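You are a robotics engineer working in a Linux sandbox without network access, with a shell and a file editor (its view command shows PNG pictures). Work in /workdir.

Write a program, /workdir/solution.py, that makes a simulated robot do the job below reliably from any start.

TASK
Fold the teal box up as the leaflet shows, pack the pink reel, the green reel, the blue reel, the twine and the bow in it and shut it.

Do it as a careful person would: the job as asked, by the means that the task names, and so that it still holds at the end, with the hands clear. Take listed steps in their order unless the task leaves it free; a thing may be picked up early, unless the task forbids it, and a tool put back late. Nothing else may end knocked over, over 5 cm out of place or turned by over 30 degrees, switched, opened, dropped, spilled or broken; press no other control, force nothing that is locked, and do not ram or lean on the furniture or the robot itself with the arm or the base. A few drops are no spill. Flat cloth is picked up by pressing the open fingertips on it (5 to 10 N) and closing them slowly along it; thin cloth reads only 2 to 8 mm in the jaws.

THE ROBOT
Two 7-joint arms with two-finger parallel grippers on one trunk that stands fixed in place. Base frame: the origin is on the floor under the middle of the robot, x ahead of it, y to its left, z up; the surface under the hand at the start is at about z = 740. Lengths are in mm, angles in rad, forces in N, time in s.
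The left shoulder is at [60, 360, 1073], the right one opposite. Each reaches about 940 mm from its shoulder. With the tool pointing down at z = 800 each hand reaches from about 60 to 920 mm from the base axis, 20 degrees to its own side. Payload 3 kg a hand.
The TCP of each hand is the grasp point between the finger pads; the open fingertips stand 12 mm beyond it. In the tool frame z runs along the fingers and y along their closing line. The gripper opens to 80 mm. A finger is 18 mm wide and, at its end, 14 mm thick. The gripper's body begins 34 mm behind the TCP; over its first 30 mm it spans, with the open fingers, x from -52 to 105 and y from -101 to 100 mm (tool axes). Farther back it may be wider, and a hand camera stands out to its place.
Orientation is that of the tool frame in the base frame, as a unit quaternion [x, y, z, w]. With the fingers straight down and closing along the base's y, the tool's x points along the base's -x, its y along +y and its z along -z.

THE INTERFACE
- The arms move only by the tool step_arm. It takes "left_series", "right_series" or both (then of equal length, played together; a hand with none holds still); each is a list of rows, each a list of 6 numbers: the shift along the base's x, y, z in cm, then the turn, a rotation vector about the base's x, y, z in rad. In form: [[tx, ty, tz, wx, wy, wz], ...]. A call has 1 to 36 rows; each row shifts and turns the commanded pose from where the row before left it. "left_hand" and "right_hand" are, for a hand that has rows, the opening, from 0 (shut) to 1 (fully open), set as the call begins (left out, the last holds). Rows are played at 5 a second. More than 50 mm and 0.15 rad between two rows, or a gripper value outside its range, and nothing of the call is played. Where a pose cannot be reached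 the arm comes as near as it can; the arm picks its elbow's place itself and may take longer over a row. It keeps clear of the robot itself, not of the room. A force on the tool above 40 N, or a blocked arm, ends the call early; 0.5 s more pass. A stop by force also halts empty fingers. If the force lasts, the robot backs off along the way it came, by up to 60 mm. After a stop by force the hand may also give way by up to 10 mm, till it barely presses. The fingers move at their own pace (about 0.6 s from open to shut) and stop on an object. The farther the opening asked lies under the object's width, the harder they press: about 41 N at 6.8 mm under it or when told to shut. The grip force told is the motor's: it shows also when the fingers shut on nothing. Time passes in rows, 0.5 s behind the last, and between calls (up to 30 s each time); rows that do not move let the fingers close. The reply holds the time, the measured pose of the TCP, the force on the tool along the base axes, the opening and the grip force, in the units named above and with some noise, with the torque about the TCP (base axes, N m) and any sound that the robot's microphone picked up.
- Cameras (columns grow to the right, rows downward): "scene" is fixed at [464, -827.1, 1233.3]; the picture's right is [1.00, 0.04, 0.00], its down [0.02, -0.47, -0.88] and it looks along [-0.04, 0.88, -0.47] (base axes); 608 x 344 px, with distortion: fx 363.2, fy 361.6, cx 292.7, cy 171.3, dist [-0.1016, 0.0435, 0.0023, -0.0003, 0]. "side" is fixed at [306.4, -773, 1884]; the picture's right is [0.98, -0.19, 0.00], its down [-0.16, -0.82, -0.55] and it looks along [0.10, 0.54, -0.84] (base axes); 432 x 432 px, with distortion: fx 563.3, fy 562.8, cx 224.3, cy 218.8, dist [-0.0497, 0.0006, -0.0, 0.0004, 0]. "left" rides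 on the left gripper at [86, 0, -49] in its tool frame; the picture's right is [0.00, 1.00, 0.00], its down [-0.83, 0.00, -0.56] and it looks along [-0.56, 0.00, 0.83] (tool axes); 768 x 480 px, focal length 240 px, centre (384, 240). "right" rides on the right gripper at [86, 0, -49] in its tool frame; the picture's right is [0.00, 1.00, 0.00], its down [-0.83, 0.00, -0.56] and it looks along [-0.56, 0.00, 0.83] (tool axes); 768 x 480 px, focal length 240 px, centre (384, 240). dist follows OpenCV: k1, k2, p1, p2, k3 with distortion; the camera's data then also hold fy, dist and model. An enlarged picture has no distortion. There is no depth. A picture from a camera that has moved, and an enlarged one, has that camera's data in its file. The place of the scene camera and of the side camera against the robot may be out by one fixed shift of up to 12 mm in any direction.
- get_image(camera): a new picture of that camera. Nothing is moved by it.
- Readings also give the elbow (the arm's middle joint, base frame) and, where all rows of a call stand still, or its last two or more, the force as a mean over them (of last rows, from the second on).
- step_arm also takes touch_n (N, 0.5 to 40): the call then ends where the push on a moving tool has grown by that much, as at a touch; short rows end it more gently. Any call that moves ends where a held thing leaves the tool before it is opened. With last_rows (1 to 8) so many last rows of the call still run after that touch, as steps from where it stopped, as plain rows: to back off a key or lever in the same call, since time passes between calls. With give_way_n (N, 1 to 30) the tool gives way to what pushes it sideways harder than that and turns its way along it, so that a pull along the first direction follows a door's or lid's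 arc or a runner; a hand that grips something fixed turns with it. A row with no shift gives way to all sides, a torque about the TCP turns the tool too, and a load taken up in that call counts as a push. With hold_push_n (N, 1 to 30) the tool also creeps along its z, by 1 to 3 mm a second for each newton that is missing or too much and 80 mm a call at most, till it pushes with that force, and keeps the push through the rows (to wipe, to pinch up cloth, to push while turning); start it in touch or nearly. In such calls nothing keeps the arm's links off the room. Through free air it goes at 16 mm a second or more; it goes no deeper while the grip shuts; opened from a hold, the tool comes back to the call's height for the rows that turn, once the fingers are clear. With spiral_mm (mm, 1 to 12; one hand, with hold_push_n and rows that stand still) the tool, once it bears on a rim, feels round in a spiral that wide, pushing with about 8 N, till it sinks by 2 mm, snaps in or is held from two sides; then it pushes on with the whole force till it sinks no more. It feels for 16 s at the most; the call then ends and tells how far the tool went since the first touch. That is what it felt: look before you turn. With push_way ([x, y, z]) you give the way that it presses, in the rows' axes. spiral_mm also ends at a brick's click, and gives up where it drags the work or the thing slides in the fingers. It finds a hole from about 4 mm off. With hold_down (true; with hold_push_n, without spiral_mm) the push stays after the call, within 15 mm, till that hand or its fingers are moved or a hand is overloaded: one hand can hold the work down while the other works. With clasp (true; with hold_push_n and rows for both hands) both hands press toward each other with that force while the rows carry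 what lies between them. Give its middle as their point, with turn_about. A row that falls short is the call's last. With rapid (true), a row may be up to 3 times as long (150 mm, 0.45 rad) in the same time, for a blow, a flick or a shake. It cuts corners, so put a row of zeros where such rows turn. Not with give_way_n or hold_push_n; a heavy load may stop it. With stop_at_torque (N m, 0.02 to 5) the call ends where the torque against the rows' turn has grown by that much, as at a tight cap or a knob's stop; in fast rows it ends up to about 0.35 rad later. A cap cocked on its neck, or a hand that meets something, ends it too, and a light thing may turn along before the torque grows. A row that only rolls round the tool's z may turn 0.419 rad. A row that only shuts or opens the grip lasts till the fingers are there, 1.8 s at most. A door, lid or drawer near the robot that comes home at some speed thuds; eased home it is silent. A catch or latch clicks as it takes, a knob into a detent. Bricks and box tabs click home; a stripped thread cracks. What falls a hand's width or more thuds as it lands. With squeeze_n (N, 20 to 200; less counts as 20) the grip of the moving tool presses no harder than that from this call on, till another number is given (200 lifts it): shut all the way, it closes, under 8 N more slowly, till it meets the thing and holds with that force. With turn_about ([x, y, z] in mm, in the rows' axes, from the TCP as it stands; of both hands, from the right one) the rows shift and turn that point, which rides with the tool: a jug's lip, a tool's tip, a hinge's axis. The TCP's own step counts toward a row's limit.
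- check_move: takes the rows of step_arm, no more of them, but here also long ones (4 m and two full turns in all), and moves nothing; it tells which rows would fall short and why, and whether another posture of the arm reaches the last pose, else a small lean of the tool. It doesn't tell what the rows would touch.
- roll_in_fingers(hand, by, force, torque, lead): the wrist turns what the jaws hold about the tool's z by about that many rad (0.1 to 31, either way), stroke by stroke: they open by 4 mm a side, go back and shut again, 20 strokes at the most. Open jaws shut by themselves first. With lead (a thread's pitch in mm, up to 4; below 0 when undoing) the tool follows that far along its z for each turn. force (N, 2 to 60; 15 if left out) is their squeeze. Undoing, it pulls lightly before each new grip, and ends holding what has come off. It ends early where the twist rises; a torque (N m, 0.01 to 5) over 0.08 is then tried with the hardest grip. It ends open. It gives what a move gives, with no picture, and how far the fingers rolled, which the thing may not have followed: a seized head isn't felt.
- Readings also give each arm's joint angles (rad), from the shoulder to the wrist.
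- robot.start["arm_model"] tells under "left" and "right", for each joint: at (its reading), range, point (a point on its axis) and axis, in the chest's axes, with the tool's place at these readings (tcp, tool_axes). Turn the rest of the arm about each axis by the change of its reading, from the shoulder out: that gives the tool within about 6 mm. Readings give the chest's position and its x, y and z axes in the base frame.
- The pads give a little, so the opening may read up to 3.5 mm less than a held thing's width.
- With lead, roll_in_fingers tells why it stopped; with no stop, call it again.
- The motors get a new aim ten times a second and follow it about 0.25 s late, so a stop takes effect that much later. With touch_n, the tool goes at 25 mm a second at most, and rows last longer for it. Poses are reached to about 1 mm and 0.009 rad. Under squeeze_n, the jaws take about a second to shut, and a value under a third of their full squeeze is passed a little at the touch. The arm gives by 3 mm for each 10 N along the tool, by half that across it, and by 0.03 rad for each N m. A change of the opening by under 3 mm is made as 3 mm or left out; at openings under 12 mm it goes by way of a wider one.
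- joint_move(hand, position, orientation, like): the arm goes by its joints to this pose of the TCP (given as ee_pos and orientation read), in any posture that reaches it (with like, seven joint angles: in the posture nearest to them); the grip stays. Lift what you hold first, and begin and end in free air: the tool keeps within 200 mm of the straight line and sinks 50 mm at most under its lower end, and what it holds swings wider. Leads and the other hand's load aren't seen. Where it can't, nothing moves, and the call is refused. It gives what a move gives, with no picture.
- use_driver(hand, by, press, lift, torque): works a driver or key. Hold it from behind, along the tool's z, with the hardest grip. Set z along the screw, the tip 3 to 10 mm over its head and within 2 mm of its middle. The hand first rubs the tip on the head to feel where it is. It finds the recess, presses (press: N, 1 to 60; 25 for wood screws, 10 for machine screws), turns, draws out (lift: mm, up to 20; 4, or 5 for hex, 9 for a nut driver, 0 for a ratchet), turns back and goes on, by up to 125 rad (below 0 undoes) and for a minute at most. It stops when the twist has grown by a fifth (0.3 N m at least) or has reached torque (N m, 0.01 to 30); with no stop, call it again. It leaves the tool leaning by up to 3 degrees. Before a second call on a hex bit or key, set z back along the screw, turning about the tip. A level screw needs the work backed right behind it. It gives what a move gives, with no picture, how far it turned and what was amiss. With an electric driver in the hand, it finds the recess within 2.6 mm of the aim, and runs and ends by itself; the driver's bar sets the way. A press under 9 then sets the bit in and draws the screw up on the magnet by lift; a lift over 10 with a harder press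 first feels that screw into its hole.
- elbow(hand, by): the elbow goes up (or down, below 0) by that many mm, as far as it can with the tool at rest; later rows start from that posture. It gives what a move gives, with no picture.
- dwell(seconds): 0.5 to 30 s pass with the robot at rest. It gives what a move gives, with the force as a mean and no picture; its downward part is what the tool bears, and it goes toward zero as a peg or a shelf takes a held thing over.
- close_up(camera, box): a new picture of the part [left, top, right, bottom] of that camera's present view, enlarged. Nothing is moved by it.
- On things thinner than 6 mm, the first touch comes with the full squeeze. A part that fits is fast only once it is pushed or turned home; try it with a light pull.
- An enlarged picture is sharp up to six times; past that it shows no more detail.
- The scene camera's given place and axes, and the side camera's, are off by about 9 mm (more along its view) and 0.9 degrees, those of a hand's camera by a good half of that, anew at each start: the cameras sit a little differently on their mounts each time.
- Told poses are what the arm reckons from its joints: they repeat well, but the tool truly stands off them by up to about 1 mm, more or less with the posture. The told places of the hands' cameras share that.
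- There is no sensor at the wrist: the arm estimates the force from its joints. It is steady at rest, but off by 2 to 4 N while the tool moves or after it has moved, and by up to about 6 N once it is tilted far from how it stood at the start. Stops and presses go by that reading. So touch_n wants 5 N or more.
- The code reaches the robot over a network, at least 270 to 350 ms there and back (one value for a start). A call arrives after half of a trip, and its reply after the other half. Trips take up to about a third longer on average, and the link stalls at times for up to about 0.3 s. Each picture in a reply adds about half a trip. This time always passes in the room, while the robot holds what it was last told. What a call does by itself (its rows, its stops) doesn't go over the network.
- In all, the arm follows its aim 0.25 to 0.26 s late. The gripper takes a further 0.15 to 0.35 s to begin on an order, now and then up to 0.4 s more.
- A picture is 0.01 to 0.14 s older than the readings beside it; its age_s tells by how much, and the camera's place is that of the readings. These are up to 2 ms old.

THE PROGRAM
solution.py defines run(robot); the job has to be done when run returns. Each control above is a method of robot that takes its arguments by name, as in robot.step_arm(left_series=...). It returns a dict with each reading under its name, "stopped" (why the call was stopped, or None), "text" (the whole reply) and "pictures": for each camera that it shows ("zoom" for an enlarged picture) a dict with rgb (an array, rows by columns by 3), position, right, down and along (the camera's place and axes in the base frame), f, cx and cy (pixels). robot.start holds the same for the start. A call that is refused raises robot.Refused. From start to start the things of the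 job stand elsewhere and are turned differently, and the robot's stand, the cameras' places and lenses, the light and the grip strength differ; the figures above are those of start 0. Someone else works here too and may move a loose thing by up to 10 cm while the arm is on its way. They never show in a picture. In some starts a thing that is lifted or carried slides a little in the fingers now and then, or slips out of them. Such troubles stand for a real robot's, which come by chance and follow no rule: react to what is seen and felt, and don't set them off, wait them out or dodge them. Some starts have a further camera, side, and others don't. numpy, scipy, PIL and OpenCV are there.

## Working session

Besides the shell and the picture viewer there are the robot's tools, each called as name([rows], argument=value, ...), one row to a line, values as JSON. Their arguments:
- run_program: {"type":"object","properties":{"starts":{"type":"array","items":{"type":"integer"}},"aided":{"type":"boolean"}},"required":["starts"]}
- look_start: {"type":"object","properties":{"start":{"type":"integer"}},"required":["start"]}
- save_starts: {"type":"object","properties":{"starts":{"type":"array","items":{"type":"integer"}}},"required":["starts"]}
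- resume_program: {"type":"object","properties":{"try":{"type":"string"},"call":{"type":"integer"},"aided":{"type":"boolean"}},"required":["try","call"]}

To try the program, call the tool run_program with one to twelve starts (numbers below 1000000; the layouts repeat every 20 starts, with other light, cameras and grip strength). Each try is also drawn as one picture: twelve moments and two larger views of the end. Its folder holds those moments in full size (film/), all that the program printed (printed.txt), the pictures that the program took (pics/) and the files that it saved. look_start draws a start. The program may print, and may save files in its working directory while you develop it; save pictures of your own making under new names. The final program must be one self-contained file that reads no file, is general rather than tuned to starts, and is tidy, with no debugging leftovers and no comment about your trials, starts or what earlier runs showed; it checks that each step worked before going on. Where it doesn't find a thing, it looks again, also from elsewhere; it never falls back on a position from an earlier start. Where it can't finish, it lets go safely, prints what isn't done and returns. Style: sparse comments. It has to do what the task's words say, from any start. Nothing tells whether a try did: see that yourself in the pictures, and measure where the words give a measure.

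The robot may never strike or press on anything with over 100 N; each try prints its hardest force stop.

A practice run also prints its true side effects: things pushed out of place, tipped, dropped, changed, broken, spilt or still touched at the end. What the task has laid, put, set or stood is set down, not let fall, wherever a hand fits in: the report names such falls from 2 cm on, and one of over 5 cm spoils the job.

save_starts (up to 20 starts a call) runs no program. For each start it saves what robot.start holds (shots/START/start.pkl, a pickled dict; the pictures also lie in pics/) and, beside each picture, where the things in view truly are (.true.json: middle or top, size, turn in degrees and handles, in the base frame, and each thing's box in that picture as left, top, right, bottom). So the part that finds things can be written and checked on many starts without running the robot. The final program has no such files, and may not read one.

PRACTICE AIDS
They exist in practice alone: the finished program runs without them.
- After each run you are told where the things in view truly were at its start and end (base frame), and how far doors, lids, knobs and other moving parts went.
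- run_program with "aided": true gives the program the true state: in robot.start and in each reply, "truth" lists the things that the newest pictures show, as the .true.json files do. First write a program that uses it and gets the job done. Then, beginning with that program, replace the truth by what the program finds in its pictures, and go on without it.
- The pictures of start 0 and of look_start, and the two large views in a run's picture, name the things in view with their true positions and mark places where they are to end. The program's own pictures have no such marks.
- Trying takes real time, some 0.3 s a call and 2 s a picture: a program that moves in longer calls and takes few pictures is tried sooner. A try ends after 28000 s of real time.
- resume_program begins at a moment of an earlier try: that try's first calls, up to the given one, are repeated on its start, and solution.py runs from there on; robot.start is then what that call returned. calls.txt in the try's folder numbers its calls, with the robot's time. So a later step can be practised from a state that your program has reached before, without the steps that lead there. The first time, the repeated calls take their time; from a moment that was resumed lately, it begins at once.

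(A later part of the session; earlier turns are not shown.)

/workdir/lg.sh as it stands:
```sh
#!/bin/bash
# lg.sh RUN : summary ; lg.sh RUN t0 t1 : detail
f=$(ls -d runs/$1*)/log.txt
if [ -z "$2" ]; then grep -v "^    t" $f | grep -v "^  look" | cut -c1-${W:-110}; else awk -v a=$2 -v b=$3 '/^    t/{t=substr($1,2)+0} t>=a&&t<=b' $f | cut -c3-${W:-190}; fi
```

```bash
cd /workdir && W=130 ./lg.sh 068 300 470 | grep -v "^  t[0-9]* \(go\|sink\|transit\)" | head -20; W=100 ./lg.sh 068 425 470 | tail -24; ls runs/068*/pics | tail -3; grep -c joint_move runs/068*/calls.txt
```

```text
  t311 hop l 1.5s sw34 e[-1.1,1.0,-0.1] q[-0.3,0.7,1.0,1.8,-0.7,1.0,-0.7] 
  t322 hop r 8.8s sw19 e[-0.3,0.5,-0.4] q[2.5,-0.4,-2.4,1.6,-0.3,1.3,-1.2] 
  t331 hop r 8.5s sw35 e[-0.6,0.1,-0.1] q[2.2,-0.7,-1.9,2.3,-0.9,0.8,1.1] 
look v0 r moved[-1.2,0.0,-0.1] err[1.1,0.3,-0.3] be+=-34/-34 s+=81/81 be-=-32/-33 fe-=92/93 fe+=93/95
  t346 hop l 3.3s sw34 e[-0.3,-0.2,0.3] q[-0.3,0.8,0.9,1.8,-0.8,0.9,-2.4] 
look v1 l moved[0.4,-0.3,-0.1] err[0.7,0.5,-0.4] be+=-34/-34 s+=81/80 be-=-32/-33 s-=81/81
look v2 l moved[0.2,-0.9,-0.3] err[0.5,0.4,0.3] be+=-34/-34 s+=81/80 top=9/10 be-=-32/-33 s-=81/81
  t388 hop l 5.5s sw36 e[0.3,-0.5,0.1] q[-0.4,0.7,1.1,2.2,-0.8,0.6,-0.5] 
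look v3 l moved[-0.3,1.1,0.2] err[0.9,-0.7,0.4] be+=-34/-34 s+=81/81 fe+=93/95 be-=-32/-32 s-=81/80
  t404 hop l 3.9s sw36 e[0.6,0.1,0.1] q[0.1,1.1,0.7,1.0,-0.5,1.1,-1.0] 
look v4 l moved[0.3,-1.0,0.0] err[0.5,0.3,0.4] be+=-34/-34 s+=87/83 fe-=92/92 s-=81/81 be-=-32/-32 fe+=93/94
VED t 416.9
  t421 hop l 3.9s sw34 e[0.2,-0.4,-0.3] q[-0.4,0.8,0.9,1.8,-0.8,0.9,-2.4] 
look v5 l moved[0.5,0.4,0.3] err[-0.0,0.7,0.8] be+=-34/-34 s+=87/84 be-=-32/-32 top=9/10 s-=86/82
  t430 peek front=29 inner=2 s+=87 top=12 box[0.0,-0.7,1.0] tilt0
  t434 peek front=34 inner=2 fe-=92 s+=87 top=12 box[0.0,-0.7,1.0] tilt0
  t437 peek front=45 inner=5 fe-=92 s+=87 top=16 box[0.0,-0.7,1.0] tilt0
  t441 peek front=58 inner=6 fe-=92 s+=87 top=18 box[0.0,-0.7,1.0] tilt0
  t444 peek front=74 inner=6 fe-=92 fe+=93 s+=87 top=17 box[0.0,-0.7,1.0] tilt0
  t447 peek front=89 inner=6 fe-=92 fe+=93 s+=87 top=17 box[0.0,-0.7,1.0] tilt0
  t427 sink L[-24.9,-225.8,24.2] e[0.1,0.2,-0.1] F[-0.8,0.3,1.5] g50 r[41.1,91.4,15.2] e[-1.5,-0.4
  t430 go L[-24.3,-211.4,42.3] e[0.7,-0.2,0.3] F[-1.5,-1.5,1.0] g49 r[41.1,91.4,15.2] e[-1.5,-0.4,
  t430 peek front=29 inner=2 s+=87 top=12 box[0.0,-0.7,1.0] tilt0
  t434 go L[-24.2,-197.6,66.3] e[0.8,-0.2,0.2] F[-1.3,-1.4,1.9] g50 r[41.1,91.4,15.2] e[-1.5,-0.4,
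  t434 peek front=34 inner=2 fe-=92 s+=87 top=12 box[0.0,-0.7,1.0] tilt0
  t437 go L[-24.7,-179.0,85.6] e[0.3,-0.6,-0.3] F[-0.2,-0.7,-0.5] g50 r[41.1,91.4,15.2] e[-1.5,-0.
  t437 peek front=45 inner=5 fe-=92 s+=87 top=16 box[0.0,-0.7,1.0] tilt0
  t441 go L[-24.8,-155.9,100.6] e[0.2,-0.6,0.5] F[1.0,-2.3,0.4] g49 r[41.1,91.4,15.2] e[-1.5,-0.4,
  t441 peek front=58 inner=6 fe-=92 s+=87 top=18 box[0.0,-0.7,1.0] tilt0
  t444 go L[-24.9,-130.6,108.2] e[0.1,-0.8,0.3] F[-0.5,-2.4,0.1] g49 r[41.1,91.4,15.2] e[-1.5,-0.4
  t444 peek front=74 inner=6 fe-=92 fe+=93 s+=87 top=17 box[0.0,-0.7,1.0] tilt0
  t447 go L[-25.2,-106.7,104.5] e[-0.2,-0.5,0.7] F[-2.6,-1.1,4.0] g50 r[41.1,91.4,15.2] e[-1.5,-0.
  t447 peek front=89 inner=6 fe-=92 fe+=93 s+=87 top=17 box[0.0,-0.7,1.0] tilt0
  t450 go L[-24.9,-90.9,92.0] e[0.1,0.4,2.8] F[-1.4,-0.3,7.2] g50 r[41.2,91.4,15.2] e[-1.4,-0.4,-0
  t450 peek front=91 inner=13 fe-=92 fe+=93 s+=87 top=33 box[0.0,-0.7,1.0] tilt0
  t453 go L[-24.6,-81.3,74.1] e[0.4,-1.3,1.1] F[-1.9,-3.9,4.4] g49 r[41.2,91.4,15.2] e[-1.4,-0.4,-
  t453 peek front=91 inner=12 fe-=95 s-=86 fe+=94 s+=86 top=62 box[0.0,-0.7,1.0] tilt0
  t457 go L[-24.7,-71.1,52.1] e[0.3,-0.1,2.1] F[-1.0,-0.8,6.8] g49 r[41.2,91.4,15.2] e[-1.4,-0.4,-
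  t457 peek front=91 inner=21 fe-=95 s-=90 fe+=94 s+=89 top=88 box[0.0,-0.7,1.0] tilt0
  t459 go L[-25.1,-63.7,46.2] e[-0.1,-0.7,2.2] F[-2.3,-1.2,5.4] g42 r[41.2,91.4,15.2] e[-1.4,-0.4,
  t459 peek front=91 inner=19 fe-=94 s-=90 fe+=94 s+=90 top=96 box[0.0,-0.7,1.0] tilt0
  t461 go L[-24.8,-68.5,39.0] e[0.2,-2.5,3.0] F[1.4,-2.6,8.7] g29 r[41.2,91.5,15.2] e[-1.4,-0.3,-0
  t461 peek front=90 inner=34 fe-=93 s-=90 fe+=93 s+=90 top=97 box[0.0,-0.7,1.0] tilt0
243_right.png
244_scene.json
244_scene.png
32
```

```bash
cd /workdir && wc -l *.py && cat e.py && cat mk.sh
```

```text
    32 bench.py
    19 clr.py
   244 core.py
    83 dev.py
     8 e.py
    97 fake.py
   169 job.py
   117 kin.py
     6 lk.py
    35 main.py
    23 mont.py
    56 off.py
   254 pack.py
    12 rect.py
   128 room.py
  1605 solution.py
   274 steps.py
    13 t1.py
    11 t10.py
     7 t11.py
    15 t12.py
     9 t2.py
     9 t3.py
    29 t4.py
    21 t4b.py
    24 t5.py
    24 t6.py
     5 t7.py
    10 t8.py
    12 t9.py
    24 top.py
   293 vis.py
  3668 total
def main(g):
    g.load('/workdir/runs/066_start69/state_4.pkl'); g.cam='left'; g.show=('front wall','wall top','inner wall','left front ear','right front ear','left side','right side')
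    F=Front(); g.hold(*F.stations[0], bias=(0, -1), force=20); F.lift(g)
    for s in (1,-1): nudge_side(g,s)
    g.save('a'); log('SAVED t',g.last['time']); g.chunk=3; F.roll(g); g.chunk=0
    for gap, z in ((42, 32), (36, 24)):
        g.go(L, (vec(F.X, -84 + gap / 2, z + TIP), down(180), 4), grip=gap, rest=1); g.peek()
    g.robot.get_image(camera='right'); g.robot.get_image(camera='scene')
#!/bin/bash
cat core.py kin.py vis.py room.py job.py steps.py pack.py main.py dev.py e.py > solution.py; python3 -c "import solution" ; rm -f log.txt
```

```bash
cd /workdir && cat core.py kin.py
```

```text
from collections import namedtuple

import cv2
import numpy as np
from scipy.spatial.transform import Rotation as Rot

L, R = 'left', 'right'
SIDE = {L: 1, R: -1}
TABLE = 740.0
NEAREST, FARTHEST = 322.0, 782.0  # the wrist's level distance from its shoulder
HOVER, HIGH = 130.0, 350.0
UP = np.array([0.0, 0.0, 1.0])


def vec(*v):
    return np.array(v, float)


def unit(v):
    v = np.asarray(v, float)
    return v / np.linalg.norm(v)


def turn(axis, deg):
    return Rot.from_rotvec(unit(axis) * np.radians(deg)).as_matrix()


def sind(a):
    return np.sin(np.radians(a))


def cosd(a):
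    return np.cos(np.radians(a))


def down(azimuth, lean=0.0, toward=0.0):
    """Fingers down, the camera on the side `azimuth`, the wrist leaning toward the side `toward`."""
    x = vec(cosd(azimuth), sind(azimuth), 0)
    upright = np.c_[x, np.cross(-UP, x), -UP]
    return turn((-sind(toward), cosd(toward), 0), lean) @ upright


def other(hand):
    return R if hand == L else L


class Trouble(Exception):
    pass


class Overload(Trouble):
    pass


class Rig:
    """Both arms, commanded in a work frame that lies on the table."""

    def __init__(self, robot):
        self.robot = robot
        self.last = robot.start
        self.origin, self.axes = vec(0, 0, TABLE), np.eye(3)
        self.aim = {h: self.measured(h) for h in (L, R)}
        self.arms = {h: Arm(robot.start, h) for h in (L, R)}

    def set_frame(self, x, y, yaw):
        self.origin, self.axes = vec(x, y, TABLE), turn(UP, yaw)

    def measured(self, hand):
        return (np.array(self.last[hand + '_ee_pos'], float),
                Rot.from_quat(self.last[hand + '_orientation']).as_matrix())

    def in_frame(self, p):
        return self.axes.T @ (p - self.origin)

    def pos(self, hand):
        return self.in_frame(self.measured(hand)[0])

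    def aim_pos(self, hand):
        return self.in_frame(self.aim[hand][0])

    def aim_rot(self, hand):
        return self.axes.T @ self.aim[hand][1]

    def force(self, hand):
        return self.axes.T @ np.array(self.last[hand + '_force'], float)

    def width(self, hand):
        return self.last[hand + '_grip_width']

    def joints(self, hand):
        return np.array(self.last[hand + '_joint angles'], float)

    def from_shoulder(self, hand, p):
        return (p - self.in_frame(vec(60, 360 * SIDE[hand], 0))) * (1, 1, 0)

    def reach_left(self, hand, p, nearest):
        radius = np.linalg.norm(self.from_shoulder(hand, p))
        return min(radius - nearest, FARTHEST - radius)

    def within_reach(self, hand, p, radius=760):
        line = self.from_shoulder(hand, p)
        return p - line + unit(line) * np.clip(np.linalg.norm(line), 360, radius)

    def outward(self, hand):
        return unit(self.from_shoulder(hand, self.pos(hand)))

    def rows(self, hand, way):
        """Poses, one a row, through way points (position, rotation or None, mm a row)."""
        p0, r0 = self.aim[hand]
        poses = []
        for point in way:
            p, r, step = (*point, 40.0)[:3]
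            p1 = self.origin + self.axes @ np.asarray(p, float)
            r1 = r0 if r is None else self.axes @ r
            rv = Rot.from_matrix(r1 @ r0.T).as_rotvec()
            if np.linalg.norm(rv) > 2 and Rot.from_rotvec(rv / 2).apply(r0[:, 0])[1] * SIDE[hand] < -0.5:
                rv -= 2 * np.pi * unit(rv)  # the camera cannot pass on the other hand's side
            n = int(max(1, np.ceil(np.linalg.norm(p1 - p0) / step), np.ceil(np.linalg.norm(rv) / 0.13)))
            poses += [(p0 + (p1 - p0) * k / n, Rot.from_rotvec(rv * k / n).as_matrix() @ r0)
                      for k in range(1, n + 1)]
            p0, r0 = p1, r1
        return poses

    def check_apart(self, paths):
        """Refuses paths {hand: joint angles} on which the arms would meet."""
        bodies = [[self.arms[h].spheres(q) for q in [self.joints(h)] + paths.get(h, [])] for h in (L, R)]
        gaps = [gap_between(*[b[min(i, len(b) - 1)] for b in bodies]) for i in range(max(map(len, bodies)))]
        if min(gaps) < min(gaps[0] - 2, 0):
            raise Trouble('the arms would run into each other')

    def stop(self, hands):
        """Why the last call ended early, or None."""
        why = self.last['stopped'] or ('out of reach' if 'out of reach' in self.last['text'] else None)
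        if why:
            for hand in hands:
                self.sync(hand)
            if 'passed its limit' in why:
                raise Overload('a hand met more force than it should')
        return why

    def move(self, ways, grip=None, rest=0, **options):
        """Plays the ways {hand: way points}; gives why the move was stopped, or None."""
        plan = {h: self.rows(h, way) for h, way in ways.items()}
        n = max(len(p) for p in plan.values()) + rest
        plan = {h: p + p[-1:] * (n - len(p)) for h, p in plan.items()}
        self.check_apart({h: self.arms[h].follow(self.joints(h), poses) for h, poses in plan.items()})
        for i in range(0, n, 36):
            args = dict(options)
            for h, poses in plan.items():
                series = []
                for p, r in poses[i:i + 36]:
                    p0, r0 = self.aim[h]
                    series.append(np.r_[(p - p0) / 10, Rot.from_matrix(r @ r0.T).as_rotvec()].tolist())
                    self.aim[h] = (p, r)
                args[h + '_series'] = series
                if grip and h in grip:
                    args[h + '_hand'] = float(np.clip(grip[h] / 80, 0, 1))
            self.last = self.robot.step_arm(**args)
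            why = self.stop(plan)
            if why:
                return why
        return None

    def go(self, hand, *way, grip=None, **options):
        return self.move({hand: way}, None if grip is None else {hand: grip}, **options)

    def sync(self, hand):
        self.aim[hand] = self.measured(hand)

    def travel(self, ways, grip=None):
        """A move through free air that has to arrive."""
        for _ in range(2):
            why = self.move(ways, grip, rest=1)
            late = [h for h in ways if np.linalg.norm(self.measured(h)[0] - self.aim[h][0]) > 2.5]
            if not why and not late:
                return
            if why and 'force' in why:
                break
            for h in late:
                self.sync(h)
            ways = {h: way[-1:] for h, way in ways.items()}
        raise Trouble('an arm did not get where it was sent')

    def hop(self, hand, way, swivel):
        """Follows the way by joint moves, with the elbow swung outward by so many degrees."""
        arm, poses = self.arms[hand], self.rows(hand, way)
        path = arm.follow(self.joints(hand), poses, swivel)
        if len(path) < len(poses):
            raise Trouble('a place is out of reach')
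        self.check_apart({hand: path})
        for k in arm.hops([self.joints(hand)] + path):
            pos, rot = poses[k - 1]
            try:
                self.last = self.robot.joint_move(hand=hand, position=pos.tolist(), like=path[k - 1].tolist(),
                                                  orientation=Rot.from_matrix(rot).as_quat().tolist())
                self.aim[hand] = pos, rot
            except self.robot.Refused:
                self.travel({hand: [(self.in_frame(pos), self.axes.T @ rot)]})
            if self.stop([hand]):
                raise Trouble('an arm did not get where it was sent')

    def transit(self, hand, way, grip=None):
        """A long move through free air. The elbow stays outward, which keeps the forearm off the other arm."""
        if self.joints(hand)[1] < 0:  # swung out while the upper arm leans back, the shoulder would end at its limit
            above = self.within_reach(hand, vec(*self.aim_pos(hand)[:2], HIGH), 720)
            stretched = self.in_frame(vec(720, 360 * SIDE[hand], TABLE + HIGH))
            self.hop(hand, [(above, None), (stretched, down(-90 * SIDE[hand]))], 0)
            way = [(above, None), *way]
        self.hop(hand, way, 35)
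        self.travel({hand: way[-1:]}, None if grip is None else {hand: grip})

    def hover(self, hand, p, rot, grip, height):
        self.transit(hand, [(vec(p[0], p[1], height), rot)], grip)

    def sink(self, hand, p, rot):
        above = vec(p[0], p[1], self.aim_pos(hand)[2])
        self.travel({hand: [(above, rot), (p + 30 * UP, rot, 25), (p + 6 * UP, rot, 12), (p, rot, 3)]})

    def rise(self, hand, to=130.0):
        """Takes the hand straight up, out of any contact."""
        def lift():
            p = self.aim_pos(hand)
            self.go(hand, (p + 24 * UP, None, 8), (vec(p[0], p[1], max(to, p[2] + 40)), None), rest=2)

        try:
            lift()
        except Overload:
            lift()
        self.sync(hand)

    def touch(self, hand, way, reach, step=0.7, force=6.0):
        """Feels along `way`; gives the TCP's place at the touch, or None."""
        why = self.go(hand, (self.aim_pos(hand) + unit(way) * reach, None, step), touch_n=force)
        return self.pos(hand) if why and 'force' in why else None

    def press(self, hand, bias=(0, 0), reach=14.0, force=24.0):
        """Comes down on the work and keeps pressing it to the table."""
        p = self.touch(hand, -UP, reach, step=1.0)
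        if p is None:
            raise Trouble('nothing was felt under the holding hand')
        shift = vec(*bias, 0) - 0.1 * force * self.outward(hand)
        self.go(hand, (p + shift, None, np.linalg.norm(shift) / 9.5), rest=2,
                hold_push_n=force, hold_down=True, push_way=[0, 0, -1])
        return p


FOREARM = [(330, 0, 58), (270, 0, 58), (215, 0, 56), (170, 40, 45), (120, 70, 38), (60, 82, 42), (0, 80, 50)]
HAND = ([(0, 0, -245, 46), (0, 0, -165, 46), (0, 0, -125, 46), (0, 65, -125, 32), (0, -65, -125, 32), (86, 0, -49, 22),
         (55, 0, -80, 15), (-34, 0, -82, 22), (0, 0, -5, 20)]
        + [(0, y, z, 30) for y in (-72, -36, 0, 36, 72) for z in (-62, -92)])


class Arm:
    """An arm's kinematics and its outline as spheres, in the base frame."""

    def __init__(self, start, hand):
        model, chest = start['arm_model'][hand], np.array(start['chest position'])
        self.zero, self.limits = np.array(model['at']), np.array(model['range'])
        self.points, self.axes = np.array(model['point']) + chest, np.array([unit(a) for a in model['axis']])
        self.tcp, self.tool = np.array(model['tcp']) + chest, np.array(model['tool_axes']).T
        self.inward = 1 if hand == R else -1

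    def chain(self, q):
        """The joints' points and axes and the tool's place and axes."""
        rot, shift, points, axes = np.eye(3), np.zeros(3), [], []
        steps = Rot.from_rotvec(self.axes * (q - self.zero)[:, None]).as_matrix()
        for point, axis, step in zip(self.points, self.axes, steps):
            points.append(rot @ point + shift)
            axes.append(rot @ axis)
            rot = rot @ step
            shift = points[-1] - rot @ point
        return np.array(points), np.array(axes), rot @ self.tcp + shift, rot @ self.tool

    def jacobian(self, q):
        points, axes, tcp, tool = self.chain(q)
        return np.c_[np.cross(axes, tcp - points), 300 * axes].T, tcp, tool

    def solve(self, pos, rot, q, within=0.5):
        """The joint angles nearest to q for this pose, or None."""
        free = np.ones(7)
        for _ in range(40):
            jac, tcp, tool = self.jacobian(q)
            miss = np.r_[pos - tcp, 300 * Rot.from_matrix(rot @ tool.T).as_rotvec()]
            if np.linalg.norm(miss) < within:
                return q
            jac *= free
            step = jac.T @ np.linalg.solve(jac @ jac.T + 100 * np.eye(6), miss)
            wanted = q + step / max(1, np.abs(step).max() / 0.4)
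            q = np.clip(wanted, *self.limits.T)
            free[q != wanted] = 0
        return None

    def follow(self, q, poses, swivel=None):
        """The joint angles along the poses, as far as they can be reached."""
        path = []
        for pos, rot in poses:
            q = self.solve(pos, rot, q)
            if q is None:
                break
            if swivel is not None:
                q = self.swing(q, swivel)
            path.append(q)
        return path

    def hops(self, path, stray=9.0):
        """The numbers of a few postures of the path between which joint moves keep the tool near its way."""
        def keeps_to_way(i, j):
            way = np.concatenate([np.linspace(a, b, 12) for a, b in zip(places[i:j], places[i + 1:])])
            made = np.array([self.chain(q)[2] for q in np.linspace(path[i], path[j], 7)])
            return np.linalg.norm(made[:, None] - way, axis=2).min(1).max() < stray

        places, chosen = [self.chain(q)[2] for q in path], [0]
        for j in range(2, len(path)):
            if not keeps_to_way(chosen[-1], j):
                chosen.append(j - 1)
        return chosen[1:] + [len(path) - 1]

    def swivel(self, q):
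        """How many degrees the elbow is swung outward about the line from shoulder to wrist."""
        points = self.chain(q)[0]
        line, elbow = unit(points[5] - points[1]), points[3] - points[1]
        left = unit(np.cross(UP, line))
        return np.degrees(np.arctan2(-self.inward * elbow @ left, elbow @ np.cross(line, left)))

    def swing(self, q, swivel):
        """The posture with the same tool pose whose swivel comes nearest to the one given."""
        _, pos, rot = self.jacobian(q)
        for _ in range(60):
            now = self.swivel(q)
            if abs(swivel - now) < 1:
                break
            idle = np.linalg.svd(self.jacobian(q)[0])[2][-1]
            rate = (self.swivel(q + 0.01 * idle) - now) / 0.01
            ahead = self.solve(pos, rot, q + idle * np.clip((swivel - now) / rate, -0.1, 0.1))
            if ahead is None or self.room(ahead) < min(0.08, self.room(q)):
                break
            q = ahead
        return q

    def room(self, q):
        return min((q - self.limits[:, 0]).min(), (self.limits[:, 1] - q).min())

    def spheres(self, q):
        points, axes, tcp, tool = self.chain(q)
        elbow, wrist, side = points[3], points[5], axes[5] * self.inward
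        fore = axes[4] * np.sign(axes[4] @ (elbow - wrist))
        head = tcp - 207 * tool[:, 2]
        body = [(points[1] - z * UP, 90) for z in (0, 120, 240)] + [((points[1] + elbow) / 2, 70), (elbow, 75)]
        body += [(wrist + t * fore + s * side, r) for t, s, r in FOREARM]
        body += [(wrist + (head - wrist) * k + 5 * side, 50) for k in (0, 0.5, 1)]
        body += [(tcp + tool @ vec(*p), r) for *p, r in HAND]
        return np.array([p for p, _ in body]), np.array([r for _, r in body], float)


def finger_spheres(pos, rot, gap):
    spots = [(0, s * (gap / 2 + y), z, r) for s in (1, -1) for y, z, r in ((6, 3, 16), (12, -12, 19), (16, -27, 22))]
    return np.array([pos + rot @ vec(*p) for *p, _ in spots]), np.array([r for *_, r in spots], float)


def gap_between(a, b):
    return (np.linalg.norm(a[0][:, None] - b[0], axis=2) - a[1][:, None] - b[1]).min()
```

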